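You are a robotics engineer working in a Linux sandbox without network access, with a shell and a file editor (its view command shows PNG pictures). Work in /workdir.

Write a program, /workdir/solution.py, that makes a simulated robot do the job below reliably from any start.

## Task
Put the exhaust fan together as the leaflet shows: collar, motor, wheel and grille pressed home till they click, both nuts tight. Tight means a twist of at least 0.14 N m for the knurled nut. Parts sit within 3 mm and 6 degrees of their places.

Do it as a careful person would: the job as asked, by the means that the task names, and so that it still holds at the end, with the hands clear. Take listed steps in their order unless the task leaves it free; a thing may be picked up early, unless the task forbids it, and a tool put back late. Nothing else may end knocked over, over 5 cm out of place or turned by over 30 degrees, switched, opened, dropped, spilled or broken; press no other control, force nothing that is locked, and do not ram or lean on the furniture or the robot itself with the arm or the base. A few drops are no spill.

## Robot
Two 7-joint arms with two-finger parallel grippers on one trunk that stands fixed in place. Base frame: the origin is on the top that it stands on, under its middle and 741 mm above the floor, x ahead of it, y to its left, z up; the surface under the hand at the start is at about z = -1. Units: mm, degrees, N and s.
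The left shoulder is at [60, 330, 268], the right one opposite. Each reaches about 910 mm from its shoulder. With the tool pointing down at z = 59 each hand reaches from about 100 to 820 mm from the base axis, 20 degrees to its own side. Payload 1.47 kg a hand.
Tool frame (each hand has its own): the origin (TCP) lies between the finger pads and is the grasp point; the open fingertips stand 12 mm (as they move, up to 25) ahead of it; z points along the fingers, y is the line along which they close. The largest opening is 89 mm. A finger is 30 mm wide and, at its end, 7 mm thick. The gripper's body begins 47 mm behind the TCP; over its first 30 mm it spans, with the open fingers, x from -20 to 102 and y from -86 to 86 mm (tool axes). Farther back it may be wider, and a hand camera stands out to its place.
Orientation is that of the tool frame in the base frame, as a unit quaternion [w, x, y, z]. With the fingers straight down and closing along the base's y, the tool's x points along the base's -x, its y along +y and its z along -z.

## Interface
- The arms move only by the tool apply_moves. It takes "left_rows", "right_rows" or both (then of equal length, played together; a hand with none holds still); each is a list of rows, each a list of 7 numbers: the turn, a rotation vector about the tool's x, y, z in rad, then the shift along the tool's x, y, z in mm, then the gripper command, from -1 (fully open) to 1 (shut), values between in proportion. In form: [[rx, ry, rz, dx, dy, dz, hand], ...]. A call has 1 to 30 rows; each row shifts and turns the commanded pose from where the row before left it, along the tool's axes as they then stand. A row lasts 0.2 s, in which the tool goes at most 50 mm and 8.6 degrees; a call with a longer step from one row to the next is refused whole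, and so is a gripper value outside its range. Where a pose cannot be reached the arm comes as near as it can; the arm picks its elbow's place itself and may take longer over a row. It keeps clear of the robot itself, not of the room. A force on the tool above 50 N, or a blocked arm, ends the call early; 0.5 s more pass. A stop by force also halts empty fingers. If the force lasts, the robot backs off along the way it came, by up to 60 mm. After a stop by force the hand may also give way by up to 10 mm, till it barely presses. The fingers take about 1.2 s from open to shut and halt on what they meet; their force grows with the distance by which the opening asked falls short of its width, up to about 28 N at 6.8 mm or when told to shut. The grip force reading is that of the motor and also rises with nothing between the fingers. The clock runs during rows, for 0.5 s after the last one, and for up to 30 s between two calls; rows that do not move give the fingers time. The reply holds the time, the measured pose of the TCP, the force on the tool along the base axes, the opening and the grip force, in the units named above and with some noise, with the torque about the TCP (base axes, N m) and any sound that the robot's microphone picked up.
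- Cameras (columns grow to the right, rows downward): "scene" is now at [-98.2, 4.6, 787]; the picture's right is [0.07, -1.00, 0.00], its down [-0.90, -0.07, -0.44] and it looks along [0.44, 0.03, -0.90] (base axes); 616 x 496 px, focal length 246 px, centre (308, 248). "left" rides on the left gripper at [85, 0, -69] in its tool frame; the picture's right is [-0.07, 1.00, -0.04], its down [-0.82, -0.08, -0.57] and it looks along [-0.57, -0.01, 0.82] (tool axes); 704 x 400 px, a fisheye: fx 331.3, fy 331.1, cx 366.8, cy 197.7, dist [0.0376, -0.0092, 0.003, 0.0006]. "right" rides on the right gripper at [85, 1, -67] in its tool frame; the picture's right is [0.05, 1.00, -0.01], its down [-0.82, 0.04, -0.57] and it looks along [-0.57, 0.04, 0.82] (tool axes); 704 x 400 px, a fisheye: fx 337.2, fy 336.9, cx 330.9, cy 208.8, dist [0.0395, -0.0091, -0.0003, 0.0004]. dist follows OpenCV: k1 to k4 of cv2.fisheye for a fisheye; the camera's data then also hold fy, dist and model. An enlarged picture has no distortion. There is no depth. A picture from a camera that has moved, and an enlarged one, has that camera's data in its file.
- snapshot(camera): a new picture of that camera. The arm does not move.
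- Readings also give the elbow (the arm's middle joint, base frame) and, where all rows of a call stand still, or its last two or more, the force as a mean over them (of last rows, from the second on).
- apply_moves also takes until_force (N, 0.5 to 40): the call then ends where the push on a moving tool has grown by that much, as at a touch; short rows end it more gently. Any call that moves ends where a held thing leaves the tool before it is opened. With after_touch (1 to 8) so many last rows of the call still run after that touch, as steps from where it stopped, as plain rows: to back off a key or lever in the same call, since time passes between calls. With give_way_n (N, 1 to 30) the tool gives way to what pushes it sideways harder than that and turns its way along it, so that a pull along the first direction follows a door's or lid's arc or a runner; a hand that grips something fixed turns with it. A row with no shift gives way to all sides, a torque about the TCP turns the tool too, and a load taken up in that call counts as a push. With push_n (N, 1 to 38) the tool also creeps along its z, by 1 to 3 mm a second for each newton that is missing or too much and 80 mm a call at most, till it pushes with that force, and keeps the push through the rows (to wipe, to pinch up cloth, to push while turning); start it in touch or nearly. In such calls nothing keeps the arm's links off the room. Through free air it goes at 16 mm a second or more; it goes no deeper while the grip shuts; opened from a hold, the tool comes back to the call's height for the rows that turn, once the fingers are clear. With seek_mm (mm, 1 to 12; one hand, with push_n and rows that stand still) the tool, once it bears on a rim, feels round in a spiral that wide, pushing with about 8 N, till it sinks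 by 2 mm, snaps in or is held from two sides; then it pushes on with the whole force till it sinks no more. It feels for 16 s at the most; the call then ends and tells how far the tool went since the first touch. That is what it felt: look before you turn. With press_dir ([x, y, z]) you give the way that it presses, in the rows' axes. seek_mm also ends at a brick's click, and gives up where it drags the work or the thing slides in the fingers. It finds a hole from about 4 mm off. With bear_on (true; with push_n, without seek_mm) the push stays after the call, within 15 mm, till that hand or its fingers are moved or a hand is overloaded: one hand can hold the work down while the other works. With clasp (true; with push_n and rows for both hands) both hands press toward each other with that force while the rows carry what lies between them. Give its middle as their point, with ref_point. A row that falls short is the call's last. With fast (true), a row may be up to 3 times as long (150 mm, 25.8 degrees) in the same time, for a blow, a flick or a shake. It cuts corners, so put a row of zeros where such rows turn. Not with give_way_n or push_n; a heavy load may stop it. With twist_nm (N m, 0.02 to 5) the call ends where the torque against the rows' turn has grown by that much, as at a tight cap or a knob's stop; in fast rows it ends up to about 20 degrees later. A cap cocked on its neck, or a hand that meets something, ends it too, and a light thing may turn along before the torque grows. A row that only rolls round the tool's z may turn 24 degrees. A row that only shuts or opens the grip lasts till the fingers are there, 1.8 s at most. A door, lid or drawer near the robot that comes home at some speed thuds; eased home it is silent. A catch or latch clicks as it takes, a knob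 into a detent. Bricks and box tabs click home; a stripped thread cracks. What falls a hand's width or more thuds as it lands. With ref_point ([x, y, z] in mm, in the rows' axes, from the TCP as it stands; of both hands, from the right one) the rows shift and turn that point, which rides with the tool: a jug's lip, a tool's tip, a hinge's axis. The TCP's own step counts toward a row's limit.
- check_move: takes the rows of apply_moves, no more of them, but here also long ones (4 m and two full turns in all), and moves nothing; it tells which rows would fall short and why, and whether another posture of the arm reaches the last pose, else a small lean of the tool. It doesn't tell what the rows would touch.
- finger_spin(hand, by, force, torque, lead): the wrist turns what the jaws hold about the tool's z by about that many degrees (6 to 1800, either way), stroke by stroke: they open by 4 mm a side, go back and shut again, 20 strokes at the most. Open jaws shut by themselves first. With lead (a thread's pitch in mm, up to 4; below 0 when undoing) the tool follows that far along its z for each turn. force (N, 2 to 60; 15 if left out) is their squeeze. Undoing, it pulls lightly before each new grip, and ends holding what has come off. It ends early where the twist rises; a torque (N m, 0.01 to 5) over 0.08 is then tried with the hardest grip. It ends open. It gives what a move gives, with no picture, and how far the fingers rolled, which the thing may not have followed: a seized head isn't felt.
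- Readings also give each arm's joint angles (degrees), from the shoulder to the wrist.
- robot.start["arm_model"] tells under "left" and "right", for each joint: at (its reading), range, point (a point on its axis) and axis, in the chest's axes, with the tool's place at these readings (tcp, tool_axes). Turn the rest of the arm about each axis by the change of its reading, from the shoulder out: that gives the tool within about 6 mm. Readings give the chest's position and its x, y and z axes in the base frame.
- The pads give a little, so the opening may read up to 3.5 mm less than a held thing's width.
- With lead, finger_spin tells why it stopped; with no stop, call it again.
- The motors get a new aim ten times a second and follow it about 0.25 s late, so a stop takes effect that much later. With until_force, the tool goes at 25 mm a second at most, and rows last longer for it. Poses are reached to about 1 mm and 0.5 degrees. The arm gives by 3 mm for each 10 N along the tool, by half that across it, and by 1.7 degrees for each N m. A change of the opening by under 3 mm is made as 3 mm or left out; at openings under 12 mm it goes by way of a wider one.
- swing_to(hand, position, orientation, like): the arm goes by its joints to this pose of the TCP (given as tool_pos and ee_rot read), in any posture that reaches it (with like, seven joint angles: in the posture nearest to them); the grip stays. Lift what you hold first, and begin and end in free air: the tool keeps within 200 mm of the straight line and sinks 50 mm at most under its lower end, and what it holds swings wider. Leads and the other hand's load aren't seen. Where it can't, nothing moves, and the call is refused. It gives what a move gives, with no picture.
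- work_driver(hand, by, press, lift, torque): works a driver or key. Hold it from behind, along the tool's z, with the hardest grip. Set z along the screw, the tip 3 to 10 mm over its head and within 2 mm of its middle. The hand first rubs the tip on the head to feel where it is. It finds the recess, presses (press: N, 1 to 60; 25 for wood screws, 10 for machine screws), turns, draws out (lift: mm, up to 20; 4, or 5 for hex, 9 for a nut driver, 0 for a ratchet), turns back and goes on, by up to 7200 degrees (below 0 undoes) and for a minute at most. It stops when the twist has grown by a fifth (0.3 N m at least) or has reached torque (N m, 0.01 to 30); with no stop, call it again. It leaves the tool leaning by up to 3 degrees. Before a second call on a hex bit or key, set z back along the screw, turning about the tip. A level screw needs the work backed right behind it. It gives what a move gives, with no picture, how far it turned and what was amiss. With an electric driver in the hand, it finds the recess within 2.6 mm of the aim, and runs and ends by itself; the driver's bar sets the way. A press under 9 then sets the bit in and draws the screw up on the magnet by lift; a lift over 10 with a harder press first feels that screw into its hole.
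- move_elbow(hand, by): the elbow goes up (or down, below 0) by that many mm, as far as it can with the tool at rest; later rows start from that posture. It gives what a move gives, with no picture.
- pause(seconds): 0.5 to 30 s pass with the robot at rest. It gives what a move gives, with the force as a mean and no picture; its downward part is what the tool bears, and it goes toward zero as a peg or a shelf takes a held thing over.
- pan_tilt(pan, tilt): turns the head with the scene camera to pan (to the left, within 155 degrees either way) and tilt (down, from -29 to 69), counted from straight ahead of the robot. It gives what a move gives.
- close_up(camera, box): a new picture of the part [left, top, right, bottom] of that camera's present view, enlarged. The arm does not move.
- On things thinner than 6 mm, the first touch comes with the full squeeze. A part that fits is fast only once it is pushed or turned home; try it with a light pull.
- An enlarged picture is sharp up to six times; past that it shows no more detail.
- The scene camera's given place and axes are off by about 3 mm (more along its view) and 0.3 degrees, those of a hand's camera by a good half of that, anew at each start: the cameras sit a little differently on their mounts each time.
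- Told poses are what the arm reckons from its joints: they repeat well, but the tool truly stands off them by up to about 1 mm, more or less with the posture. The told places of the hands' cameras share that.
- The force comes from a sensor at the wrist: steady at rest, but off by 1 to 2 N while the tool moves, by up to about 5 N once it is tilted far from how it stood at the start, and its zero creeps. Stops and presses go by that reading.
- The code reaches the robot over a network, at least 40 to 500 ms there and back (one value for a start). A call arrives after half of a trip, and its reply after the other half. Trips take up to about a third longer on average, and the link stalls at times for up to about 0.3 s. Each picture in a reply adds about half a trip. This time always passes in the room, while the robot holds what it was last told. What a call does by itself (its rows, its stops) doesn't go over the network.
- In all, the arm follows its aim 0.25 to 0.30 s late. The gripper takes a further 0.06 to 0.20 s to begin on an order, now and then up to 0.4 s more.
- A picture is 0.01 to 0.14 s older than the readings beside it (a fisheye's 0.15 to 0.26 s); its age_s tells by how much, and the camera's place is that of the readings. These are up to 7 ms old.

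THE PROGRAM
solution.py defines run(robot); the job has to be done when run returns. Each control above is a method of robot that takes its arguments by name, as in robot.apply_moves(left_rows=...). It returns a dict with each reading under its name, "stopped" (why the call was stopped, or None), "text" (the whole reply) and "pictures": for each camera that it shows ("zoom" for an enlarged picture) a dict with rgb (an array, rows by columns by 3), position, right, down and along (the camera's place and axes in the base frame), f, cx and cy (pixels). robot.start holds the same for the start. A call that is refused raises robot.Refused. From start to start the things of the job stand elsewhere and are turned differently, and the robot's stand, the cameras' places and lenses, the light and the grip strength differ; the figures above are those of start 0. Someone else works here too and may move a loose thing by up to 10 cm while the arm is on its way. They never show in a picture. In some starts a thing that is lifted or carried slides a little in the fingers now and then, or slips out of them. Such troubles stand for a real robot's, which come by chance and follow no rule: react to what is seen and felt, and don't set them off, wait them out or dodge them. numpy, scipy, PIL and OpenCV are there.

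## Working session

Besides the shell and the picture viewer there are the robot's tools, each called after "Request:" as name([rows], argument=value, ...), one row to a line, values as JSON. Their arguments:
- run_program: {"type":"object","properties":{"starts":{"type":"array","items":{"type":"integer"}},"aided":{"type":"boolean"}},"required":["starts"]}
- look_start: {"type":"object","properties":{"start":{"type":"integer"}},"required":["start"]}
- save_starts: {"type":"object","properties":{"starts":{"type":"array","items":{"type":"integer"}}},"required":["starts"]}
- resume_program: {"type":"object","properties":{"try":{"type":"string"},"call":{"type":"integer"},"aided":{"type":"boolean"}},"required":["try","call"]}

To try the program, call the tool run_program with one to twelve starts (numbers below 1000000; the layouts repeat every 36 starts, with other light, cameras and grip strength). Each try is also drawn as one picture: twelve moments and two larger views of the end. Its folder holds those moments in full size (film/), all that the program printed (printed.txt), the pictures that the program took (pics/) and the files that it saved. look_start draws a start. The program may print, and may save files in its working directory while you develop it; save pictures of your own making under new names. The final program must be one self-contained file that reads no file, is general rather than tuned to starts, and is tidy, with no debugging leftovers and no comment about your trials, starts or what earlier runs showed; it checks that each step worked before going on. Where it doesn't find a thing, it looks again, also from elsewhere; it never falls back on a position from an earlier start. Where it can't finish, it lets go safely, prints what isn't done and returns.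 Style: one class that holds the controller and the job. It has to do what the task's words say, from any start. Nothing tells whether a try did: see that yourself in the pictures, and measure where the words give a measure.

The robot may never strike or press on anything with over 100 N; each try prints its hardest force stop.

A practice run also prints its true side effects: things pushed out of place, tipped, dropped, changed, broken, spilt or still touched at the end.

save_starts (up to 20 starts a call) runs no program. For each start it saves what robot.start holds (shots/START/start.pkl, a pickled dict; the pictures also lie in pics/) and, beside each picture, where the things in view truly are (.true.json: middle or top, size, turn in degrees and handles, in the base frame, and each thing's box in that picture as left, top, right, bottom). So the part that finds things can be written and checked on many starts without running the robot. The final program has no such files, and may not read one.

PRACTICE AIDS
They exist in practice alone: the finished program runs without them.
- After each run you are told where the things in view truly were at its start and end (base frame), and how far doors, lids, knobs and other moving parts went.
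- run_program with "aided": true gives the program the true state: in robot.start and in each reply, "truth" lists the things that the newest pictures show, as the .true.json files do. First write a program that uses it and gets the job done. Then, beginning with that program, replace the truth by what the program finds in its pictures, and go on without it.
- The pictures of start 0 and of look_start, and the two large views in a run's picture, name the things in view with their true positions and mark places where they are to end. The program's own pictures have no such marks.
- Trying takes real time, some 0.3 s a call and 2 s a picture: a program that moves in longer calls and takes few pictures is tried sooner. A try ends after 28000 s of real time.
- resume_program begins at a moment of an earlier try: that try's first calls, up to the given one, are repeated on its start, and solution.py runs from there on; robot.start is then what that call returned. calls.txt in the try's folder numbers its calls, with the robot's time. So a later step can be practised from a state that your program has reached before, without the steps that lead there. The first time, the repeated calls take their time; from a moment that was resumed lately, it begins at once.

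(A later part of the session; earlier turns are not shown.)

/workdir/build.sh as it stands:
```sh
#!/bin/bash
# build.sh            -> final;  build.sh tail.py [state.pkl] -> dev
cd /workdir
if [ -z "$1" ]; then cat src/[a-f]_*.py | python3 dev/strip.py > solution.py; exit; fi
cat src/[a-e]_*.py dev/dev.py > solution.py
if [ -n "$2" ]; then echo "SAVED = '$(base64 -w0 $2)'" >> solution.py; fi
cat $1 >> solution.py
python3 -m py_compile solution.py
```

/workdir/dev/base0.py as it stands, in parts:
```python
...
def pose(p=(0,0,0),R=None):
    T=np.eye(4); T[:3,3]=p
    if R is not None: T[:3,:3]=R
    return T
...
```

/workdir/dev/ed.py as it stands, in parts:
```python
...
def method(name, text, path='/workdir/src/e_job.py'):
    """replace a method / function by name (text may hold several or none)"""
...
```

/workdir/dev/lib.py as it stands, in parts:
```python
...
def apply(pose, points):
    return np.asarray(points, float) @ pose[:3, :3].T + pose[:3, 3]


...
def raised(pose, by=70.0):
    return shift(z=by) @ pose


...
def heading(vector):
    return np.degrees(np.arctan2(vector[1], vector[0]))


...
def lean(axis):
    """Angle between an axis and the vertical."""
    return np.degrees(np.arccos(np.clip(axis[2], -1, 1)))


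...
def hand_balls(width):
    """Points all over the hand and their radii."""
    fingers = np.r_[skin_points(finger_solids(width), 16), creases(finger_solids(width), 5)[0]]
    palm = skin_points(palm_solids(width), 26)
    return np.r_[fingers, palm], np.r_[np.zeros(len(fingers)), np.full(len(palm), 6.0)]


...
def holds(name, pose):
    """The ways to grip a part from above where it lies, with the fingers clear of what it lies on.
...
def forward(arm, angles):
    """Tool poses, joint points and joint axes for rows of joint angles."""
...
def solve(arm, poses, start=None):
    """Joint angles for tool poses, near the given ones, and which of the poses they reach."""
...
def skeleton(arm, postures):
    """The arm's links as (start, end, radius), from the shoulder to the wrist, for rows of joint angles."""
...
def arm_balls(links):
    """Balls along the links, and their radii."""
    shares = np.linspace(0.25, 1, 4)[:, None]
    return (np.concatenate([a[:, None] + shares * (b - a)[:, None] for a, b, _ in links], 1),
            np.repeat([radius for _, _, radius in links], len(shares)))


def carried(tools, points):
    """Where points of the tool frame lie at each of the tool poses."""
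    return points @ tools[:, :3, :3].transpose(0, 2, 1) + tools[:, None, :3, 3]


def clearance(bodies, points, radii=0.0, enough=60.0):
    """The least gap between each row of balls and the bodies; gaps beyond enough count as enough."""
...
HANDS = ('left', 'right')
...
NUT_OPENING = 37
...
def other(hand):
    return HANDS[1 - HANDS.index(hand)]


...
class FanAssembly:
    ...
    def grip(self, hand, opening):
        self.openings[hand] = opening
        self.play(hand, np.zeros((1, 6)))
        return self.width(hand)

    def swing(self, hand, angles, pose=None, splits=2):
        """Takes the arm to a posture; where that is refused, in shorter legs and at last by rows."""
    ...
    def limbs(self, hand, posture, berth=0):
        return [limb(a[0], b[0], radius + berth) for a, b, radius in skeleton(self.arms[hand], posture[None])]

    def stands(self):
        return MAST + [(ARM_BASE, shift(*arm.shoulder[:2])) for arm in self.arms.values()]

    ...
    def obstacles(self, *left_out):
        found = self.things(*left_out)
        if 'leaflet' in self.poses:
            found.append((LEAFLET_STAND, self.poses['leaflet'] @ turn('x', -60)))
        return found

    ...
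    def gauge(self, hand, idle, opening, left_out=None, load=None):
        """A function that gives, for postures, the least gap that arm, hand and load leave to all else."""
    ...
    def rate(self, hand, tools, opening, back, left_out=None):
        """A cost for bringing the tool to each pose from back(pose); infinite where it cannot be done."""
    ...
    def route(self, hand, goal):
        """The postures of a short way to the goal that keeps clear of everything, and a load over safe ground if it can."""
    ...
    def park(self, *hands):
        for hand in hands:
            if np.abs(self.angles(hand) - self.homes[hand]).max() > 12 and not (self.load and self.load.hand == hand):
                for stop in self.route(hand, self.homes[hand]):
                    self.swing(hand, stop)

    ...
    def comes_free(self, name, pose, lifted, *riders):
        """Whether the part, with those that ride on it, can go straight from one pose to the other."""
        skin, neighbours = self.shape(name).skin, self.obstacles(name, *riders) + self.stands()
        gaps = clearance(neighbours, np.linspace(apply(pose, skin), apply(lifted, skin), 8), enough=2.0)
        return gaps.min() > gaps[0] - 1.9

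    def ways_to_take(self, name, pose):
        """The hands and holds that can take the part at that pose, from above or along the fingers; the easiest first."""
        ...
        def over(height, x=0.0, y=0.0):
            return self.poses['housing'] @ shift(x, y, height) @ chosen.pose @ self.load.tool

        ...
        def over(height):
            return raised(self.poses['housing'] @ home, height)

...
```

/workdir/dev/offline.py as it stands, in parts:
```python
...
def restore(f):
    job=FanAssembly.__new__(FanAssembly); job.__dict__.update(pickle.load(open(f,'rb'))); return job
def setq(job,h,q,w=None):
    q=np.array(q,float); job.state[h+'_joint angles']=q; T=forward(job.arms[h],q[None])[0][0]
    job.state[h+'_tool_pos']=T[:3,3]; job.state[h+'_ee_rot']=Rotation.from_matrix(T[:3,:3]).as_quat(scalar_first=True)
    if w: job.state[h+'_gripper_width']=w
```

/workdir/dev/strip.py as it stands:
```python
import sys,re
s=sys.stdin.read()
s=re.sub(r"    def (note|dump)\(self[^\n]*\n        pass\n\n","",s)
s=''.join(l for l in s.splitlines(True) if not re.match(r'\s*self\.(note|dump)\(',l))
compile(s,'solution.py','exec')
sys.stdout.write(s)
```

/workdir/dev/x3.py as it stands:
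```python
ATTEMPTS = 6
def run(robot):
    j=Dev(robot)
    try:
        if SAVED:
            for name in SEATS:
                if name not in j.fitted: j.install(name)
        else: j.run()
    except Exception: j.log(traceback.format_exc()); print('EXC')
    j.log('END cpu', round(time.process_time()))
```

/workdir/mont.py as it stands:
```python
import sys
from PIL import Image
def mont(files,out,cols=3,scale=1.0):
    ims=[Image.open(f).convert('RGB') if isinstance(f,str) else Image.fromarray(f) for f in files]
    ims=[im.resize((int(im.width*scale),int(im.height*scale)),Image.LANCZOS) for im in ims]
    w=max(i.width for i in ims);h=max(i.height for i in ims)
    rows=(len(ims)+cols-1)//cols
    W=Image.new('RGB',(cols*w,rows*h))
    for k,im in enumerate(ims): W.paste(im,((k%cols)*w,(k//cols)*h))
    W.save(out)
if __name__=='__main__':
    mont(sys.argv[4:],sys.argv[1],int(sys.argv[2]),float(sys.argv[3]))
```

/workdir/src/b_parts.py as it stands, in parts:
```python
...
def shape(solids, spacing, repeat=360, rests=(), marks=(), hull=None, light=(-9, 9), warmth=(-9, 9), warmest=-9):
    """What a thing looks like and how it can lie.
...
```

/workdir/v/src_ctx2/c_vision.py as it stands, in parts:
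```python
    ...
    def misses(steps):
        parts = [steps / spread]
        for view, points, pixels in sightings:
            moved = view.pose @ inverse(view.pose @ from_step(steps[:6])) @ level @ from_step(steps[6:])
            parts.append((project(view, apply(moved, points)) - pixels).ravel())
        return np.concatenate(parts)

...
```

```bash
cd /workdir; cat > dev/t17.py <<'EOF'
from dev.offline import *
job=restore(glob.glob('runs/033_start69/state_227*')[0])
for h in HANDS: setq(job,h,job.homes[h])
for k,p in job.poses.items(): print(k,p[:3,3],round(heading(p[:3,0])))
P=job.poses['plate']
print(job.comes_free('plate',P,raised(P)))
skin=job.shape('plate').skin
for k in job.poses:
    if k!='plate': print(k,clearance([(job.shape(k).hull,job.poses[k])],np.linspace(apply(P,skin),apply(raised(P),skin),8),enough=20.0))
print(len(job.ways_to_take('plate',P)))
EOF
python3 -m dev.t17; python3 mont.py v/a.png 2 0.7 runs/033_start69/pics/248_zoom.png runs/033_start69/pics/013_scene.png
```

```text
housing [274.52 209.56  -5.5 ] -4
grille [406.16 499.84  -5.44] 7
plate [ 481.55 -228.13   -5.48] 118
leaflet [ 486.66 -440.12   -4.07] 1
block [ 284.17 -248.39   -5.5 ] 76
nut 1 [502.23 103.99  -5.5 ] 0
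nut 2 [ 26.55 239.99  -5.5 ] 0
False
housing [20. 20. 20. 20. 20. 20. 20. 20.]
grille [20. 20. 20. 20. 20. 20. 20. 20.]
leaflet [20. 20. 20. 20. 20. 20. 20. 20.]
block [20. 20. 20. 20. 20. 20. 20. 20.]
nut 1 [20. 20. 20. 20. 20. 20. 20. 20.]
nut 2 [20. 20. 20. 20. 20. 20. 20. 20.]
0
```

View /workdir/v/a.png

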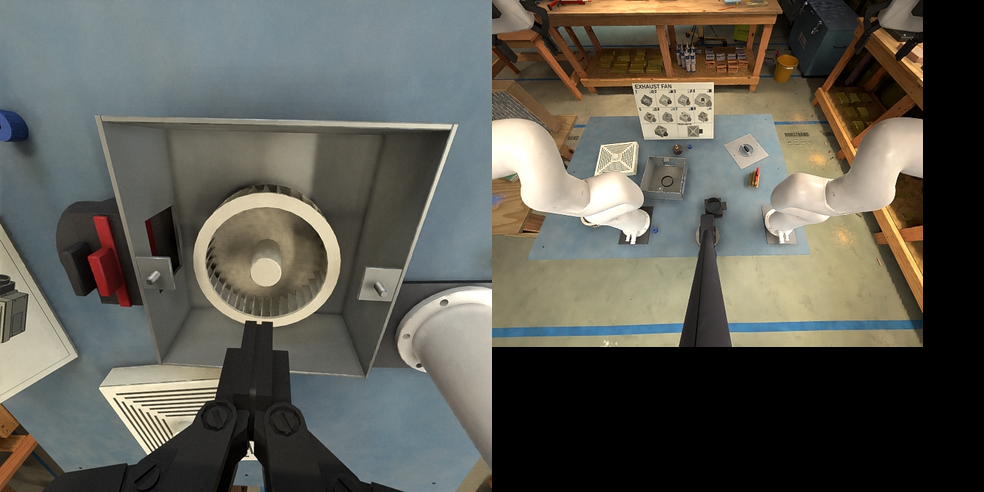

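```bash
cd /workdir; ./build.sh dev/x3.py
```

```text
(no output)
```

Request:
run_program(starts=[70,72,73,74,75,76,77,78])

```text
start 70: the program ran to its end; ended at 928 s after 414 calls; force stops 0; side effects: none; picture: runs/036_start70/film.png
truly, at the start (base frame, mm): fan housing middle [525.0, 120.0, 46.0], turned -126.0 degrees; damper flap middle [102.0, 146.0, 44.0], turned -175.0 degrees; inlet plate middle [256.0, -14.0, 4.0], turned -11.0 degrees; duct collar middle [852.0, 50.0, 26.0], turned 77.0 degrees; fan motor middle [598.0, -139.0, 20.0], turned -17.0 degrees; blower wheel middle [469.0, -119.0, 15.0], turned -34.0 degrees; knurled nut middle [310.0, 140.0, 1.0], turned -137.0 degrees; knurled nut middle [110.0, -105.0, 1.0], turned 38.0 degrees; fan grille middle [822.0, -171.0, 20.0], turned -119.0 degrees; leaflet middle [437.0, -370.0, 125.0], turned 175.0 degrees; slotted block middle [101.0, 146.0, 10.0], turned -175.0 degrees
truly, at the end (base frame, mm): fan housing middle [523.0, 120.0, 46.0], turned -126.0 degrees; damper flap middle [457.0, 29.0, 51.0], turned -126.0 degrees; inlet plate middle [526.0, 124.0, 99.0], turned 54.0 degrees; duct collar middle [450.0, 19.0, 45.0], turned -126.0 degrees; fan motor middle [526.0, 124.0, 24.0], turned 23.0 degrees; blower wheel middle [526.0, 124.0, 53.0], turned -25.0 degrees; knurled nut middle [572.0, 188.0, 98.0], turned -25.0 degrees; knurled nut middle [480.0, 60.0, 98.0], turned 23.0 degrees; fan grille middle [526.0, 124.0, 109.0], turned -126.0 degrees
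Trying again, as the nut 2 was not between the fingers.
The fan is assembled.

start 72: the program ran to its end; ended at 952 s after 390 calls; force stops 0; side effects: none; picture: runs/036_start72/film.png
truly, at the start (base frame, mm): fan housing middle [374.0, 87.0, 45.0], turned -124.0 degrees; damper flap middle [246.0, -347.0, 43.0], turned -80.0 degrees; inlet plate middle [421.0, -155.0, 3.0], turned -79.0 degrees; duct collar middle [82.0, 196.0, 25.0], turned -52.0 degrees; fan motor middle [159.0, -36.0, 19.0], turned 144.0 degrees; blower wheel middle [249.0, -250.0, 14.0], turned -179.0 degrees; knurled nut middle [177.0, -92.0, 0.0], turned -119.0 degrees; knurled nut middle [398.0, -411.0, 0.0], turned 68.0 degrees; fan grille middle [454.0, 447.0, 19.0], turned -93.0 degrees; leaflet middle [673.0, 35.0, 124.0], turned -86.0 degrees
truly, at the end (base frame, mm): fan housing middle [375.0, 86.0, 45.0], turned -124.0 degrees; damper flap middle [313.0, -7.0, 51.0], turned -124.0 degrees; inlet plate middle [378.0, 89.0, 98.0], turned -124.0 degrees; duct collar middle [305.0, -18.0, 44.0], turned -124.0 degrees; fan motor middle [377.0, 90.0, 23.0], turned 80.0 degrees; blower wheel middle [377.0, 90.0, 53.0], turned 177.0 degrees; knurled nut middle [421.0, 155.0, 97.0], turned -91.0 degrees; knurled nut middle [333.0, 24.0, 97.0], turned 127.0 degrees; fan grille middle [377.0, 90.0, 109.0], turned -124.0 degrees
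The fan is assembled.

start 73: the program ran to its end; ended at 1118 s after 442 calls; force stops 0; side effects: none; picture: runs/036_start73/film.png
truly, at the start (base frame, mm): fan housing middle [244.0, -39.0, 52.0], turned -122.0 degrees; damper flap middle [330.0, -383.0, 51.0], turned -68.0 degrees; inlet plate middle [484.0, -287.0, 10.0], turned -159.0 degrees; duct collar middle [289.0, -268.0, 33.0], turned 89.0 degrees; fan motor middle [478.0, 202.0, 27.0], turned 138.0 degrees; blower wheel middle [198.0, 283.0, 22.0], turned -95.0 degrees; knurled nut middle [79.0, -77.0, 7.0], turned -87.0 degrees; knurled nut middle [107.0, -228.0, 7.0], turned -110.0 degrees; fan grille middle [481.0, 425.0, 27.0], turned 81.0 degrees; leaflet middle [667.0, 47.0, 131.0], turned -81.0 degrees; slotted block middle [330.0, -384.0, 17.0], turned -68.0 degrees
truly, at the end (base frame, mm): fan housing middle [283.0, -61.0, 52.0], turned -123.0 degrees; damper flap middle [222.0, -155.0, 58.0], turned 57.0 degrees; inlet plate middle [286.0, -57.0, 105.0], turned -123.0 degrees; duct collar middle [214.0, -166.0, 52.0], turned -123.0 degrees; fan motor middle [285.0, -57.0, 31.0], turned 149.0 degrees; blower wheel middle [285.0, -57.0, 60.0], turned 172.0 degrees; knurled nut middle [328.0, 9.0, 104.0], turned -84.0 degrees; knurled nut middle [242.0, -124.0, 104.0], turned 61.0 degrees; fan grille middle [285.0, -57.0, 116.0], turned 57.0 degrees
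Trying again, as the collar is no longer where it was.
The fan is assembled.

start 74: the program ran to its end; ended at 350 s after 210 calls; force stops 0; side effects: none; picture: runs/036_start74/film.png
truly, at the start (base frame, mm): fan housing middle [237.0, 80.0, 50.0], turned -93.0 degrees; damper flap middle [252.0, -325.0, 48.0], turned -115.0 degrees; inlet plate middle [397.0, -397.0, 8.0], turned 167.0 degrees; duct collar middle [366.0, -149.0, 30.0], turned -97.0 degrees; fan motor middle [118.0, 237.0, 24.0], turned -177.0 degrees; blower wheel middle [208.0, 370.0, 19.0], turned 9.0 degrees; knurled nut middle [173.0, -140.0, 5.0], turned 47.0 degrees; knurled nut middle [34.0, 105.0, 5.0], turned -13.0 degrees; fan grille middle [405.0, 329.0, 24.0], turned -81.0 degrees; leaflet middle [606.0, -18.0, 129.0], turned -89.0 degrees; slotted block middle [252.0, -326.0, 14.0], turned -115.0 degrees
truly, at the end (base frame, mm): fan housing middle [237.0, 80.0, 50.0], turned -93.0 degrees; damper flap middle [231.0, -32.0, 55.0], turned -93.0 degrees; inlet plate middle [397.0, -397.0, 8.0], turned 167.0 degrees; duct collar middle [230.0, -45.0, 49.0], turned -93.0 degrees; fan motor middle [118.0, 237.0, 24.0], turned -177.0 degrees; blower wheel middle [208.0, 370.0, 19.0], turned 9.0 degrees; knurled nut middle [173.0, -140.0, 5.0], turned 47.0 degrees; knurled nut middle [34.0, 105.0, 5.0], turned -13.0 degrees; fan grille middle [405.0, 329.0, 24.0], turned -81.0 degrees
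Trying again, as the left arm was stopped on its way.
Trying again, as the left arm was stopped on its way.
Trying again, as the left arm was stopped on its way.
Trying again, as the left arm was stopped on its way.
Trying again, as the left arm was stopped on its way.
Trying again, as the left arm was stopped on its way.
Stopped, as the motor could not be fitted. Not done: motor, wheel, plate, nut 1, nut 2, grille.

start 75: the program ran to its end; ended at 962 s after 441 calls; force stops 0; side effects: none; picture: runs/036_start75/film.png
truly, at the start (base frame, mm): fan housing middle [174.0, 97.0, 50.0], turned 80.0 degrees; damper flap middle [255.0, -284.0, 48.0], turned -72.0 degrees; inlet plate middle [527.0, -207.0, 8.0], turned 128.0 degrees; duct collar middle [55.0, 473.0, 30.0], turned 68.0 degrees; fan motor middle [311.0, 338.0, 24.0], turned -50.0 degrees; blower wheel middle [171.0, -142.0, 19.0], turned 170.0 degrees; knurled nut middle [348.0, 57.0, 5.0], turned 5.0 degrees; knurled nut middle [399.0, 190.0, 5.0], turned 48.0 degrees; fan grille middle [288.0, 566.0, 24.0], turned 75.0 degrees; leaflet middle [609.0, 242.0, 129.0], turned -87.0 degrees; slotted block middle [255.0, -285.0, 14.0], turned -72.0 degrees
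truly, at the end (base frame, mm): fan housing middle [204.0, 90.0, 50.0], turned 82.0 degrees; damper flap middle [218.0, 201.0, 56.0], turned -98.0 degrees; inlet plate middle [203.0, 87.0, 103.0], turned 82.0 degrees; duct collar middle [221.0, 214.0, 49.0], turned 82.0 degrees; fan motor middle [203.0, 86.0, 28.0], turned -57.0 degrees; blower wheel middle [203.0, 86.0, 58.0], turned 71.0 degrees; knurled nut middle [193.0, 8.0, 102.0], turned -48.0 degrees; knurled nut middle [214.0, 164.0, 102.0], turned 82.0 degrees; fan grille middle [203.0, 86.0, 114.0], turned -8.0 degrees
Trying again, as the flap is not in its guide.
The fan is assembled.

start 76: the program ran to its end; ended at 963 s after 411 calls; force stops 0; side effects: none; picture: runs/036_start76/film.png
truly, at the start (base frame, mm): fan housing middle [271.0, 55.0, 45.0], turned 6.0 degrees; damper flap middle [221.0, -374.0, 44.0], turned -84.0 degrees; inlet plate middle [466.0, -188.0, 3.0], turned 10.0 degrees; duct collar middle [66.0, 201.0, 26.0], turned 119.0 degrees; fan motor middle [494.0, 152.0, 20.0], turned 75.0 degrees; blower wheel middle [512.0, 15.0, 15.0], turned -109.0 degrees; knurled nut middle [255.0, -258.0, 0.0], turned 152.0 degrees; knurled nut middle [277.0, -97.0, 0.0], turned -126.0 degrees; fan grille middle [336.0, 322.0, 20.0], turned -91.0 degrees; slotted block middle [221.0, -376.0, 10.0], turned -84.0 degrees; leaflet middle [686.0, 57.0, 124.0], turned -85.0 degrees
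truly, at the end (base frame, mm): fan housing middle [272.0, 57.0, 45.0], turned 6.0 degrees; damper flap middle [384.0, 69.0, 51.0], turned 6.0 degrees; inlet plate middle [268.0, 57.0, 98.0], turned 6.0 degrees; duct collar middle [396.0, 70.0, 45.0], turned 6.0 degrees; fan motor middle [268.0, 57.0, 24.0], turned 36.0 degrees; blower wheel middle [268.0, 57.0, 53.0], turned -133.0 degrees; knurled nut middle [189.0, 48.0, 97.0], turned -159.0 degrees; knurled nut middle [346.0, 65.0, 97.0], turned -111.0 degrees; fan grille middle [268.0, 57.0, 109.0], turned -174.0 degrees
The fan is assembled.

start 77: the program ran to its end; ended at 955 s after 408 calls; force stops 0; side effects: none; picture: runs/036_start77/film.png
truly, at the start (base frame, mm): fan housing middle [364.0, 34.0, 45.0], turned 178.0 degrees; damper flap middle [235.0, -312.0, 44.0], turned -88.0 degrees; inlet plate middle [427.0, -253.0, 3.0], turned -90.0 degrees; duct collar middle [320.0, 482.0, 26.0], turned 72.0 degrees; fan motor middle [241.0, 225.0, 20.0], turned -109.0 degrees; blower wheel middle [204.0, -105.0, 15.0], turned 126.0 degrees; knurled nut middle [145.0, -246.0, 0.0], turned 14.0 degrees; knurled nut middle [159.0, 17.0, 0.0], turned 24.0 degrees; fan grille middle [458.0, 253.0, 20.0], turned -108.0 degrees; slotted block middle [235.0, -313.0, 10.0], turned -88.0 degrees; leaflet middle [652.0, -15.0, 124.0], turned -93.0 degrees
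truly, at the end (base frame, mm): fan housing middle [364.0, 33.0, 45.0], turned 178.0 degrees; damper flap middle [250.0, 36.0, 51.0], turned 178.0 degrees; inlet plate middle [369.0, 32.0, 98.0], turned -2.0 degrees; duct collar middle [238.0, 37.0, 45.0], turned 178.0 degrees; fan motor middle [368.0, 33.0, 24.0], turned 145.0 degrees; blower wheel middle [368.0, 33.0, 53.0], turned -161.0 degrees; knurled nut middle [289.0, 36.0, 97.0], turned -105.0 degrees; knurled nut middle [447.0, 30.0, 97.0], turned 11.0 degrees; fan grille middle [368.0, 33.0, 109.0], turned 178.0 degrees
The fan is assembled.

start 78: the program ran to its end; ended at 978 s after 409 calls; force stops 0; side effects: none; picture: runs/036_start78/film.png
truly, at the start (base frame, mm): fan housing middle [275.0, -98.0, 45.0], turned -89.0 degrees; damper flap middle [213.0, -586.0, 44.0], turned -110.0 degrees; inlet plate middle [486.0, -493.0, 3.0], turned -109.0 degrees; duct collar middle [447.0, -190.0, 26.0], turned -11.0 degrees; fan motor middle [67.0, -117.0, 20.0], turned -40.0 degrees; blower wheel middle [-43.0, 170.0, 15.0], turned 11.0 degrees; knurled nut middle [44.0, -189.0, 0.0], turned 22.0 degrees; knurled nut middle [372.0, -333.0, 0.0], turned -177.0 degrees; fan grille middle [295.0, 183.0, 20.0], turned 92.0 degrees; leaflet middle [614.0, -133.0, 124.0], turned -81.0 degrees; slotted block middle [213.0, -587.0, 10.0], turned -110.0 degrees
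truly, at the end (base frame, mm): fan housing middle [275.0, -97.0, 45.0], turned -89.0 degrees; damper flap middle [277.0, -209.0, 51.0], turned -89.0 degrees; inlet plate middle [275.0, -92.0, 98.0], turned -89.0 degrees; duct collar middle [277.0, -222.0, 45.0], turned -89.0 degrees; fan motor middle [275.0, -92.0, 24.0], turned 20.0 degrees; knurled nut middle [274.0, -13.0, 97.0], turned 11.0 degrees; knurled nut middle [276.0, -171.0, 97.0], turned -122.0 degrees; fan grille middle [275.0, -92.0, 109.0], turned 0.0 degrees
Trying again, as the motor was not between the fingers.
The fan is assembled.
```

```bash
cd /workdir; awk '/motor_0/{p=1} p' runs/036_start74/log.txt | grep -v search | cut -c1-260 | head -40
```

```text
== state 112 motor_0
113 207.0 swing r [421.9,-191.7,391.5] q[14,-12,2,103,8,94,24] dq1 w14.8/0.0  
114 209.3 swing r [380.1,-445.4,560.1] q[-19,-8,-1,68,0,120,0] dq1 w14.8/0.1  
   PLAN motor left 8 (4, np.int64(0)) 7.4 True
121 219.9 swing l [269.8,163.6,346.1] q[47,-24,2,120,-10,104,-12] dq2 w88.9/0.1  
   RAISED in swing_to swing_to was refused: it found no way there; nothing moved 219.9 [269.8 163.6 346.1] None
122 221.6 swing l [151.7,160.4,234.0] q[80,-32,3,146,-15,96,-19] dq2 w88.9/0.0  
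   RAISED in swing_to swing_to was refused: it found no way there; nothing moved 221.6 [151.7 160.4 234. ] None
123 222.8 swing l [118.2,190.9,181.1] q[96,-36,4,159,-18,92,-23] dq3 w88.9/0.1  
   RAISED in swing_to swing_to was refused: it found no way there; nothing moved 222.8 [118.2 190.9 181.1] None
124 224.4 apply l [112.5,216.3,145.2] F[-1.6,-1.5,-1.3] T[0.26,-0.29,-0.03] w88.9/0.1  left hand out of reach, approached as far as the arm can: row 4 (row 4: the arm would meet the robot's body; short by 15.0 mm and 6.0 degrees)
   TROUBLE the left arm was stopped on its way
   cpu 62
125 228.1 apply l [112.1,216.3,199.1] F[-1.6,-1.4,-1.4] T[0.24,-0.31,-0.05] w88.9/0.1 {'until_force': 15} left hand out of reach, approached as far as the arm can: row 4 (row 4: the arm would meet the robot's body; short by 16.0 mm and 0.0 degrees)
== state 125 motor_1
126 230.5 swing l [263.2,208.5,396.0] q[58,-29,-11,114,-14,115,-6] dq3 w88.9/0.1  
127 232.9 swing l [379.8,446.5,560.4] q[-20,-8,0,67,0,121,0] dq1 w88.9/0.0  
   PLAN motor left 8 (10, np.int64(0)) 11.7 True
134 244.2 swing l [270.1,163.7,347.4] q[50,-24,0,120,-11,105,79] dq1 w88.9/0.1  
   RAISED in swing_to swing_to was refused: it found no way there; nothing moved 244.2 [270.1 163.7 347.4] None
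135 245.9 swing l [152.0,160.3,234.8] q[82,-32,1,146,-16,96,117] dq2 w88.9/0.0  
   RAISED in swing_to swing_to was refused: it found no way there; nothing moved 245.9 [152.  160.3 234.8] None
136 247.2 swing l [118.1,190.2,181.2] q[95,-36,5,159,-18,91,134] dq4 w88.9/0.0  
   RAISED in swing_to swing_to was refused: it found no way there; nothing moved 247.2 [118.1 190.2 181.2] None
137 248.5 apply l [113.3,212.1,151.6] F[-1.6,-1.6,-1.3] T[0.26,-0.29,-0.03] w88.9/0.1  left hand out of reach, approached as far as the arm can: row 3 (row 3: the arm would meet the robot's body; short by 10.0 mm and 2.0 degrees)
   TROUBLE the left arm was stopped on its way
   cpu 70
138 252.4 apply l [113.6,212.3,222.3] F[-1.5,-1.5,-1.3] T[0.25,-0.27,-0.03] w88.9/0.1 {'until_force': 15} 
== state 138 motor_2
139 254.6 swing l [257.7,177.2,401.8] q[34,-29,10,114,-7,110,65] dq2 w88.9/0.1  
140 256.7 swing l [379.6,446.5,559.8] q[-19,-8,0,68,0,121,0] dq1 w88.9/0.0  
   PLAN motor left 8 (4, np.int64(0)) 13.4 True
147 267.2 swing l [270.0,163.6,346.8] q[47,-24,2,120,-11,104,-12] dq2 w88.9/0.0  
   RAISED in swing_to swing_to was refused: it found no way there; nothing moved 267.2 [270.  163.6 346.8] None
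148 268.8 swing l [152.2,161.4,234.5] q[80,-32,4,146,-16,96,-19] dq2 w88.9/0.1  
   RAISED in swing_to swing_to was refused: it found no way there; nothing moved 268.8 [152.2 161.4 234.5] None
149 270.0 swing l [118.4,191.0,181.5] q[96,-36,4,159,-18,92,-22] dq2 w88.9/0.1  
   RAISED in swing_to swing_to was refused: it found no way there; nothing moved 270.0 [118.4 191.  181.5] None
150 271.5 apply l [112.7,216.0,146.2] F[-1.5,-1.5,-1.0] T[0.24,-0.25,-0.02] w88.9/0.1  left hand out of reach, approached as far as the arm can: row 4 (row 4: the arm would meet the robot's body; short by 16.0 mm and 6.0 degrees)
   TROUBLE the left arm was stopped on its way
```

```bash
cd /workdir; for s in 70 73 75 78; do echo "--- $s"; ./lg 036_start$s 170 | grep -v search | grep -B7 -A3 TROUBLE; done
```

```text
--- 70
289 603.9 finge l [480.0,59.8,117.9] F[-0.04,0.21,0.02] w34.4/0.0 {'by': 720, 'lead': 1.0, 'torque': 0.22} fingers rolled: 700.0 strokes: 7 stopped: the twist at the wris
 measure housing 0.71/0.90 [526.4 122.44 -7.42] d [ 0.4 -0.12 -0.03 0.01 -0.01 -0.06] o049_housing.jpg
 measure nut 1 0.84/0.81 [479.87 58.91 89.44] d [ 0.37 0.11 -5.5 0.03 -0.02 -0.06] o050_nut1.jpg
 REL nut 1 0 [-0.05 0.02 -0.37 -0.03 0.01 0. ]
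== state 295 nut 2_0
 PLAN nut 2 left 23 (12, np.int64(4)) 2.7 False
 measure nut 2 0.84/1.00 [310.24 139.08 -7.42] d [ 1.67 3.61 -0. 0. 0. -0.02] o051_nut2.jpg
 TROUBLE the nut 2 was not between the fingers
 cpu 67
== state 310 nut 2_1
 PLAN nut 2 right 23 (11, np.int64(8)) 3.4 False
--- 73
 trim 0.8478463905022787 [ 2.46 -0.26 -2.06 0.03 -0.01 0. ]
 trim 0.8354191748963486 [ 1.22 -0.47 -1.85 -0.04 -0. 0.02]
== state 8 collar_0
 measure housing 0.81/1.00 [245.44 -35.87 -1.69] d [-2.73 -2.04 3.26 -0.13 -0.01 0.14] o001_housing.jpg
 PLAN collar left 77.8 (41, np.int64(0)) 12.0 True
 measure collar 0.10/1.00 [ 297.34 -312.26 -1.67] d [ 0. 8.26 11.76 0.06 0. 0. ] o002_collar.jpg
 TROUBLE the collar is no longer where it was
 cpu 51
== state 33 collar_1
 PLAN collar right 77.8 (53, np.int64(0)) 14.4 True
--- 75
107 183.4 apply r [191.1,208.6,167.4] F[-1.2,-1.26,3.25] w8.0/27.5 {'push_n': 8, 'give_way_n': 2}
108 185.2 apply r [190.2,208.3,147.8] F[-0.95,-0.36,0.33] w8.0/28.1 {'push_n': 8, 'give_way_n': 2}
109 187.1 apply r [190.5,209.3,128.9] F[-1.52,-0.19,0.36] w8.0/27.6 {'push_n': 8, 'give_way_n': 2}
110 188.9 apply r [190.7,209.1,116.0] F[-1.86,-1.94,3.22] w8.0/27.5 {'push_n': 8, 'give_way_n': 2}
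 left [-0.33 1.09 8.32 0.34 0.24 0.06]
 measure housing 0.70/0.64 [173.43 93.36 -4.21] d [ 0.25 0.65 0.12 -0.01 -0.05 0.22] o017_housing.jpg
 measure flap 0.77/0.72 [198.87 209.12 17.06] d [ 1.28 -6.39 -1.31 -2.86 -0.73 -0.17] o018_flap.jpg
 TROUBLE the flap is not in its guide
 cpu 41
== state 117 flap_1
 measure housing 0.70/0.84 [172.62 93.12 -3.69] d [-0.36 0.76 0.52 -0.01 0.03 -0.25] o019_housing.jpg
--- 78
104 210.0 apply r [280.0,-209.7,119.5] F[-0.62,-0.65,7.3] w0.0/22.3 {'push_n': 8, 'give_way_n': 2}
 measure housing 0.80/0.77 [276.86 -92.4 -8.07] d [ 0.13 0.01 -0.11 -0. -0. -0. ] o018_housing.jpg
 measure flap 0.70/0.74 [ 279.31 -209.06 5.97] d [ 0.91 0.06 -1.27 0.18 -0.17 -0.33] o019_flap.jpg
 REL flap 1.1 [ 1.04 0.07 -0.07 0.18 -0.17 -0.32]
== state 109 motor_0
 PLAN motor left 8 (8, np.int64(0)) 0.7 False
 measure motor 0.82/1.00 [ 67.16 -116.59 -8.04] d [ 1.53 1.56 0.03 -0. -0. -2.14] o020_motor.jpg
 TROUBLE the motor was not between the fingers
 cpu 61
== state 126 motor_1
 PLAN motor right 8 (8, np.int64(0)) 3.5 False
```

```bash
cd /workdir; grep -n -A1 "self.travel(" src/e_job.py | cut -c1-150; cat > dev/t17.py <<'EOF'
from dev.offline import *
job=restore(glob.glob('runs/036_start74/state_112*')[0])
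for h in HANDS: setq(job,h,job.homes[h])
W=job.ways_to_take('motor',job.poses['motor'])
for h in HANDS:
    for w in [w for w in W if w.hand==h][:6]:
        T=w.pose@w.tool; print(h,w.width,w.kind[0],round(w.cost,1),T[:3,2],T[:3,0],w.back.__name__)
EOF
python3 -m dev.t17
```

```text
364:        self.travel(best.hand, best.tool, then=best.tool)
365-        return best.hand
--
700:        self.travel(hand, way.back(way.pose @ way.tool), then=way.pose @ way.tool)
701-        self.grip(hand, way.opening)
--
729:        self.travel(hand, raised(best.pose @ self.load.tool, 50), then=best.pose @ self.load.tool)
730-        with contextlib.suppress(RuntimeError):
--
760:        self.travel(best.hand, raised(best.tool), then=best.tool)
761-        self.grip(best.hand, 0)
--
780:        self.travel(best.hand, raised(best.tool), then=best.tool)
781-        self.grip(best.hand, 0)
--
844:        self.travel(hand, over(place.clear, out), then=over(chosen.height))
845-        self.measure_load()
--
928:        self.travel(hand, raised(best.tool), then=over(0))
929-        self.grip(hand, 0)
--
953:        self.travel(hand, raised(best.tool), then=best.tool)
954-        self.grip(hand, NUT_OPENING)
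left 8 4 5.5 [ 0.61  0.35 -0.71] [-0.61 -0.35 -0.71] raised
left 8 4 5.5 [ 0.61  0.35 -0.71] [-0.61 -0.35 -0.71] drawn_back
left 8 10 8.4 [ 0.61  0.35 -0.71] [0.61 0.35 0.71] raised
left 8 10 8.4 [ 0.61  0.35 -0.71] [0.61 0.35 0.71] drawn_back
```

```bash
cd /workdir; cat > dev/t17.py <<'EOF'
from dev.offline import *
job=restore(glob.glob('runs/036_start74/state_112*')[0])
for h in HANDS: setq(job,h,job.homes[h])
for k,p in job.poses.items(): print(k,p[:3,3],round(heading(p[:3,0])))
H=[h for h in holds('motor',job.poses['motor']) if h.width==8]
hand='right';arm=job.arms[hand]
gaps=job.gauge(hand,job.homes['left'],22,'motor')
T=np.array([h.pose@h.tool for h in H]); q,ok=solve(arm,T); g=gaps(q); q2,ok2=solve(arm,raised(T),q); g2=gaps(q2)
print(len(H),ok.sum())
for i in np.argsort(-np.minimum(g,g2)*ok)[:8]: print(T[i][:3,2],T[i][:3,0],ok[i],ok2[i],g[i].round(1),g2[i].round(1),q[i].round())
c=job.rate(hand,T,22,raised,'motor'); print(np.sort(c)[:5])
P=job.poses['motor'];print(job.comes_free('motor',P,raised(P)))
print([ (h.kind,h.cost) for h in H][:3], sorted({round(lean(-t[:3,2])) for t in T}))
EOF
python3 -m dev.t17
```

```text
housing [235.85  84.42  -3.02] -93
grille [402.2  318.9   -3.07] 8
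plate [ 390.4  -404.99   -3.02] 166
leaflet [504.   -29.12   1.82] -89
wheel [207.22 362.21  -3.02] 0
block [ 245.7  -332.48   -3.02] 65
motor [116.46 230.42  -3.02] 0
nut 1 [31.84 99.46 -3.02] 0
nut 2 [ 168.2  -146.07   -3.02] 0
216 181
[-0.    0.87 -0.5 ] [ 0.   -0.5  -0.87] False False -26.8 -7.2 [ 73.  40.   7. 141.  -9. -60. 172.]
[-0.75 -0.43 -0.5 ] [ 0.43  0.25 -0.87] False False -143.3 -216.4 [ 67. 101.   8.  30.  40. 139.  60.]
[-0.61 -0.61 -0.5 ] [ 0.35  0.35 -0.87] False False -242.6 -240.4 [ 96. 115.   4.  30. 113.  94. 172.]
[ 0.43 -0.75 -0.5 ] [-0.25  0.43 -0.87] False False -45.5 -254.5 [  82.   88.  -20.   30. -172.  -92. -172.]
[ 0.23 -0.84 -0.5 ] [-0.13  0.48 -0.87] False False -117.5 -253.1 [  78.   96.  -20.   30. -169.  -92. -171.]
[ 0.   -0.87 -0.5 ] [-0.    0.5  -0.87] False False -24.8 -255.6 [  80.   77.  -15.   30. -170.  -82. -172.]
[-0.22 -0.84 -0.5 ] [ 0.13  0.48 -0.87] False False -37.8 -255.1 [ 90.  87.  16.  30. 169. -92. 171.]
[-0.43 -0.75 -0.5 ] [ 0.25  0.43 -0.87] False False -116.8 -253.2 [ 90.  96.  20.  30. 169. -92. 171.]
[inf inf inf inf inf]
True
[((3, np.int64(0)), np.float64(0.125)), ((3, np.int64(0)), np.float64(0.125)), ((3, np.int64(0)), np.float64(0.125))] [0, 15, 30, 45, 60]
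```

```bash
cd /workdir; sed -i 's/np.argsort(-np.minimum(g,g2)\*ok)/np.argsort(-np.where(ok,np.minimum(g,g2),-999))/' dev/t17.py; cat >> dev/t17.py <<'EOF'
i=np.argmax(np.where(ok,np.minimum(g,g2),-999)); pts,rad=hand_balls(22)
for qq in (q[i],q2[i]):
    balls=carried(forward(arm,qq[None])[0],pts); ab=arm_balls(skeleton(arm,qq[None]))
    print([ (round(clearance([b],balls,rad)[0]),round(clearance([b],*ab)[0])) for b in job.obstacles('motor')[:1]+job.limbs('left',job.homes['left'],15)[:3]+job.stands()])
print([ (a[0].round(),b[0].round()) for a,b,r in skeleton(job.arms['left'],job.homes['left'][None])[:3]])
EOF
python3 -m dev.t17 | tail -15
```

```text
216 181
[-0.61 -0.35 -0.71] [ 0.61  0.35 -0.71] True True -5.9 -5.9 [71. 61.  0. 55. 28. 99. 37.]
[-0.71 -0.   -0.71] [ 0.71  0.   -0.71] True True -6.0 5.2 [68. 43.  0. 89. 43. 74. 46.]
[ 0.18  0.68 -0.71] [-0.18 -0.68 -0.71] True True -6.1 -4.2 [  85.   23.   -2.  121. -150.   10.  -23.]
[-0.68 -0.18 -0.71] [ 0.68  0.18 -0.71] True True -6.1 -2.9 [69. 51.  0. 74. 35. 86. 42.]
[-0.25  0.43 -0.87] [ 0.43 -0.75 -0.5 ] True True -6.2 -1.4 [ 81.  23.   2. 123.  62.  19.  85.]
[-0.43  0.25 -0.87] [ 0.75 -0.43 -0.5 ] True True -6.4 -6.2 [ 75.  28.   1. 113.  47.  41.  69.]
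[-0.5   0.5  -0.71] [ 0.5  -0.5  -0.71] True True -6.8 8.7 [ 73.  26.   1. 120.  79.  39.  51.]
[-0.13  0.48 -0.87] [ 0.23 -0.84 -0.5 ] True True -6.9 -4.6 [ 84.  22.   4. 126.  67.   8.  97.]
[inf inf inf inf inf]
True
[((3, np.int64(0)), np.float64(0.125)), ((3, np.int64(0)), np.float64(0.125)), ((3, np.int64(0)), np.float64(0.125))] [0, 15, 30, 45, 60]
[(-3, 60), (45, 25), (39, 32), (60, 40), (60, 60), (60, 60), (4, 60), (60, -16)]
[(35, 60), (-4, 23), (-6, 18), (58, 41), (60, 60), (60, 60), (4, 60), (60, -16)]
[(array([ 60., 330., 268.]), array([ 83., 266., 268.])), (array([ 83., 266., 268.]), array([ 71., 262., 357.])), (array([ 71., 262., 357.]), array([ 39., 322., 416.]))]
```

```bash
cd /workdir; python3 - <<'EOF'
from dev.ed import *
method('travel','''
    def travel(self, hand, pose, then, opening=None):
        """Takes the tool to the pose, in a posture from which it can go on to the pose then, and sets its opening."""
        opening = self.openings[hand] if opening is None else opening
        self.park(other(hand))
        self.misses.append((hand, then))
        goal, reached = solve(self.arms[hand], [pose], solve(self.arms[hand], [then])[0])
        if not reached[0]:
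            raise RuntimeError(f'the {hand} arm does not reach')
        if opening < self.openings[hand]:
            self.grip(hand, opening)
        stops = self.route(hand, goal[0])
        for stop in stops[:-1]:
            self.swing(hand, stop)
        self.swing(hand, goal[0], pose)
        if opening > self.openings[hand]:
            self.grip(hand, opening)
        self.misses.pop()
''')
sub(J,"then=way.pose @ way.tool)\n        self.grip(hand, way.opening)\n","then=way.pose @ way.tool, opening=way.opening)\n")
sub(J,"then=best.tool)\n        self.grip(best.hand, 0)\n","then=best.tool, opening=0)\n",2)
sub(J,"then=over(0))\n        self.grip(hand, 0)\n","then=over(0), opening=0)\n")
sub(J,"then=best.tool)\n        self.grip(hand, NUT_OPENING)\n","then=best.tool, opening=NUT_OPENING)\n")
EOF
./build.sh dev/x3.py runs/036_start74/state_112*; grep -n "^1[0-9][0-9]\b" runs/036_start74/calls.txt | awk '{print}' | grep -n "20[3-7]\.[0-9]" | head; tail -n 3 runs/036_start74/calls.txt | cut -c1-120; grep -B3 "motor_0" runs/036_start74/log.txt | cut -c1-100;  grep -E "^11[01] |^109 " runs/036_start74/log.txt | cut -c1-60
```

```text
10:109:109 203.6 s pause
11:110:110 203.7 s close_up
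12:111:111 205.0 s pause
13:112:112 205.1 s close_up
14:113:113 207.0 s swing_to
190 345.3 s apply_moves
191 347.5 s swing_to
192 349.7 s swing_to
   measure housing 0.81/0.80 [235.85  84.42  -3.02] d [ 0.03  0.3  -0.1  -0.02  0.02 -0.  ] o017_hou
   measure flap 0.73/0.55 [229.09 -32.7   10.68] d [ -0.33   0.58 -12.84   0.32   0.01  -0.31] o018_
   REL flap 0 [ 0.36  0.05 -0.82 -0.01  0.1  -0.03]
== state 112 motor_0
```

Request:
resume_program(try="036_start74", call=112)

```text
start 74: the program ran to its end; ended at 1035 s after 357 calls; force stops 0; side effects: none; picture: runs/037_start74/film.png
truly, at the start (base frame, mm): fan housing middle [237.0, 80.0, 50.0], turned -93.0 degrees; damper flap middle [252.0, -325.0, 48.0], turned -115.0 degrees; inlet plate middle [397.0, -397.0, 8.0], turned 167.0 degrees; duct collar middle [366.0, -149.0, 30.0], turned -97.0 degrees; fan motor middle [118.0, 237.0, 24.0], turned -177.0 degrees; blower wheel middle [208.0, 370.0, 19.0], turned 9.0 degrees; knurled nut middle [173.0, -140.0, 5.0], turned 47.0 degrees; knurled nut middle [34.0, 105.0, 5.0], turned -13.0 degrees; fan grille middle [405.0, 329.0, 24.0], turned -81.0 degrees; leaflet middle [606.0, -18.0, 129.0], turned -89.0 degrees; slotted block middle [252.0, -326.0, 14.0], turned -115.0 degrees
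truly, at the end (base frame, mm): fan housing middle [234.0, 35.0, 50.0], turned -94.0 degrees; damper flap middle [228.0, -77.0, 55.0], turned -94.0 degrees; inlet plate middle [234.0, 39.0, 103.0], turned 86.0 degrees; duct collar middle [226.0, -90.0, 49.0], turned -94.0 degrees; fan motor middle [235.0, 39.0, 28.0], turned -46.0 degrees; blower wheel middle [235.0, 39.0, 57.0], turned -10.0 degrees; knurled nut middle [240.0, 118.0, 102.0], turned 145.0 degrees; fan grille middle [235.0, 39.0, 114.0], turned -93.0 degrees; slotted block middle [252.0, -325.0, 14.0], turned -115.0 degrees; leaflet middle [606.0, -18.0, 129.0], turned -89.0 degrees
Trying again, as the fingers did not get to the motor.
Trying again, as the wheel was not between the fingers.
```

```bash
cd /workdir; grep -v search runs/037_start74/log.txt | cut -c1-230 | head -48; grep "REL" runs/037_start74/log.txt
```

```text
== state 113 motor_0
114 208.7 swing r [421.4,-190.2,391.1] q[14,-13,2,103,8,94,24] dq0 w14.8/0.1  
115 211.0 swing r [380.2,-445.5,559.7] q[-21,-8,1,68,0,121,0] dq1 w14.8/0.1  
   PLAN motor left 8 (4, np.int64(0)) 7.4 True
122 222.5 apply l [379.5,446.2,559.8] F[0.05,0.08,-0.16] T[0.0,0.02,0.0] w22.0/0.0  
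123 224.6 swing l [269.5,163.3,345.7] q[47,-24,1,120,-11,104,-12] dq2 w22.0/0.0  
   RAISED in swing_to swing_to was refused: it found no way there; nothing moved 224.6 [269.5 163.3 345.7] None
124 226.2 swing l [151.6,160.8,234.1] q[80,-32,3,146,-16,96,-19] dq2 w22.0/0.1  
   RAISED in swing_to swing_to was refused: it found no way there; nothing moved 226.2 [151.6 160.8 234.1] None
125 227.4 swing l [118.4,190.9,180.8] q[96,-36,5,159,-18,92,-22] dq3 w22.0/0.0  
   RAISED in swing_to swing_to was refused: it found no way there; nothing moved 227.4 [118.4 190.9 180.8] None
126 229.2 apply l [110.5,224.4,134.0] F[-1.6,-1.5,-1.1] T[0.23,-0.28,-0.02] w22.0/0.0  
   measure motor 0.78/0.94 [116.58 236.64  -2.99] d [ 3.27  5.33  0.03  0.01 -0.01  0.07] o019_motor.jpg
129 231.4 apply l [110.6,224.5,134.0] F[-1.7,-1.5,-1.0] T[0.23,-0.28,-0.02] w22.0/0.1 {'until_force': 6} left hand out of reach, approached as far as the arm can: row 1 (row 1: the arm would meet the robot's body; short by 20.0 mm
   TROUBLE the fingers did not get to the motor
   cpu 10
130 236.3 apply l [110.6,224.9,203.7] F[-1.7,-1.5,-1.5] T[0.25,-0.32,-0.02] w22.0/0.0 {'until_force': 15} 
== state 130 motor_1
131 238.5 swing l [193.3,220.8,346.5] q[103,-45,-26,129,-21,123,3] dq5 w22.0/0.0  
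132 240.6 swing l [292.2,274.3,475.4] q[41,-27,-13,98,-10,122,2] dq3 w22.0/0.0  
133 242.6 swing l [379.8,446.2,560.1] q[-20,-8,0,68,0,121,0] dq0 w22.0/0.1  
140 256.8 apply r [379.2,-446.5,559.5] F[0.08,-0.16,0.17] T[0.06,-0.01,-0.01] w0.0/23.2  
141 258.5 swing r [513.2,-112.8,386.4] q[24,7,2,83,0,91,37] dq2 w0.0/22.9  
142 261.0 swing r [245.0,206.4,174.2] q[70,21,2,98,0,61,74] dq1 w0.0/22.5  
143 265.5 apply r [241.9,206.0,102.5] F[0.1,-0.3,0.4] T[0.05,0.0,0.0] w0.0/23.0 {'until_force': 6} 
144 268.7 apply r [240.1,146.8,103.0] F[-0.3,2.6,0.6] T[0.06,-0.03,-0.01] w0.0/22.5 {'until_force': 20} 
145 270.9 apply r [240.5,158.1,182.5] F[-0.2,-0.5,0.2] T[0.07,-0.03,0.01] w0.0/23.2  
146 273.4 swing r [495.9,-127.6,386.0] q[30,2,-4,89,0,89,37] dq6 w0.0/22.7  
147 275.1 swing r [378.7,-446.0,559.9] q[-20,-9,0,69,0,120,0] dq1 w0.0/22.7  
154 286.7 swing r [416.6,-198.9,411.6] q[20,-17,0,104,0,93,45] dq1 w0.0/22.9  
155 288.4 swing r [229.8,-29.6,237.3] q[58,-25,2,139,1,66,90] dq3 w0.0/22.6  
   measure housing 0.74/0.97 [233.67  38.62  -3.4 ] d [-7.12  1.56 -0.3  -0.13 -0.02  0.25] o020_housing.jpg
   PLAN motor right 8 (5, np.int64(0)) 2.4 True
158 297.8 swing r [158.8,225.4,120.2] q[69,27,1,102,35,59,64] dq1 w0.0/22.3  
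159 299.1 apply r [158.6,225.1,120.7] F[-0.25,-0.38,0.11] T[0.05,-0.02,-0.03] w22.0/0.0  
   measure motor 0.70/0.98 [117.07 237.31  -2.94] d [-0.3  -0.78  0.05  0.   -0.01  0.87] o021_motor.jpg
162 304.1 apply r [124.8,234.9,59.1] F[0.0,-0.2,0.2] T[0.03,-0.01,-0.01] w22.0/0.1 {'until_force': 6} 
163 305.5 apply r [125.0,234.9,59.1] F[0.01,-0.2,0.22] T[0.07,-0.01,-0.03] w7.9/27.6  
164 308.1 apply r [160.3,226.9,120.8] F[-0.3,-0.2,-3.8] T[0.02,-0.07,-0.02] w7.9/27.1  
165 311.3 swing r [401.8,189.6,169.9] q[46,48,2,59,25,90,57] dq1 w7.9/28.0  
166 314.4 swing r [384.0,-151.8,109.1] q[34,12,2,122,-12,74,-18] dq2 w7.9/27.7  
   load motor 0.80/0.83 [ 380.52 -156.78   48.28] d [-2.2  -0.12  1.62  0.02 -0.53 -0.  ] o022_motor.jpg
169 319.7 apply r [383.4,-156.4,58.8] F[-0.7,0.0,-2.8] T[0.04,-0.06,0.01] w7.9/27.1 {'until_force': 3} stopped in row 16 (right hand): TOUCH
170 320.9 apply r [383.9,-156.1,59.1] F[-0.5,-0.07,-0.48] T[0.01,-0.07,0.03] w21.6/0.0  
171 323.1 apply r [383.7,-155.8,138.7] F[-0.4,-0.3,-0.2] T[0.03,-0.05,0.0] w21.6/0.0  
   PLAN motor right 8 (8, np.int64(0)) 0.6 False
172 327.4 swing r [376.1,-161.5,130.8] q[29,-22,-1,162,0,25,-2] dq1 w21.6/0.1  
   measure motor 0.85/1.00 [ 378.95 -163.43   -3.37] d [-2.63 -2.44  0.03 -0.    0.    0.05] o023_motor.jpg
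   REL motor 0.1 [ 1.16  0.04  3.14  0.    0.05 -0.  ]
   REL wheel -0.2 [-0.15  0.18  0.13  0.02 -0.05  0.  ]
   REL plate 0.2 [-0.76  0.1   0.18  0.01  0.    0.04]
   REL nut 1 0 [ 0.02  0.14 -0.1  -0.03 -0.03  0.  ]
   REL nut 2 0.4 [-0.07 -0.12  0.4  -0.04 -0.04  0.  ]
   REL grille -1.5 [-0.87 -1.04 -1.13 -0.24 -0.25  0.7 ]
```

```bash
cd /workdir; grep -l "robot's body\|other arm\|itself" runs/0*/log.txt | tr '\n' ' '; echo; grep -ho "(row [0-9]*: [^;]*;" runs/0*/log.txt | sed 's/row [0-9]*//' | sort | uniq -c; for d in runs/03*; do n=$(grep -c "found no way" $d/log.txt 2>/dev/null); [ "$n" != 0 ] && echo -n "$(basename $d):$n "; done
```

```text
runs/010_start0/log.txt runs/028_start38/log.txt runs/031_start61/log.txt runs/032_start63/log.txt runs/036_start74/log.txt runs/037_start74/log.txt 
      1 (: the arm would meet the other arm;
     14 (: the arm would meet the robot's body;
030_start39:1 030_start45:1 031_start61:3 033_start69:3 033_start86:22 036_start70:2 036_start74:18 037_start74:3 
```

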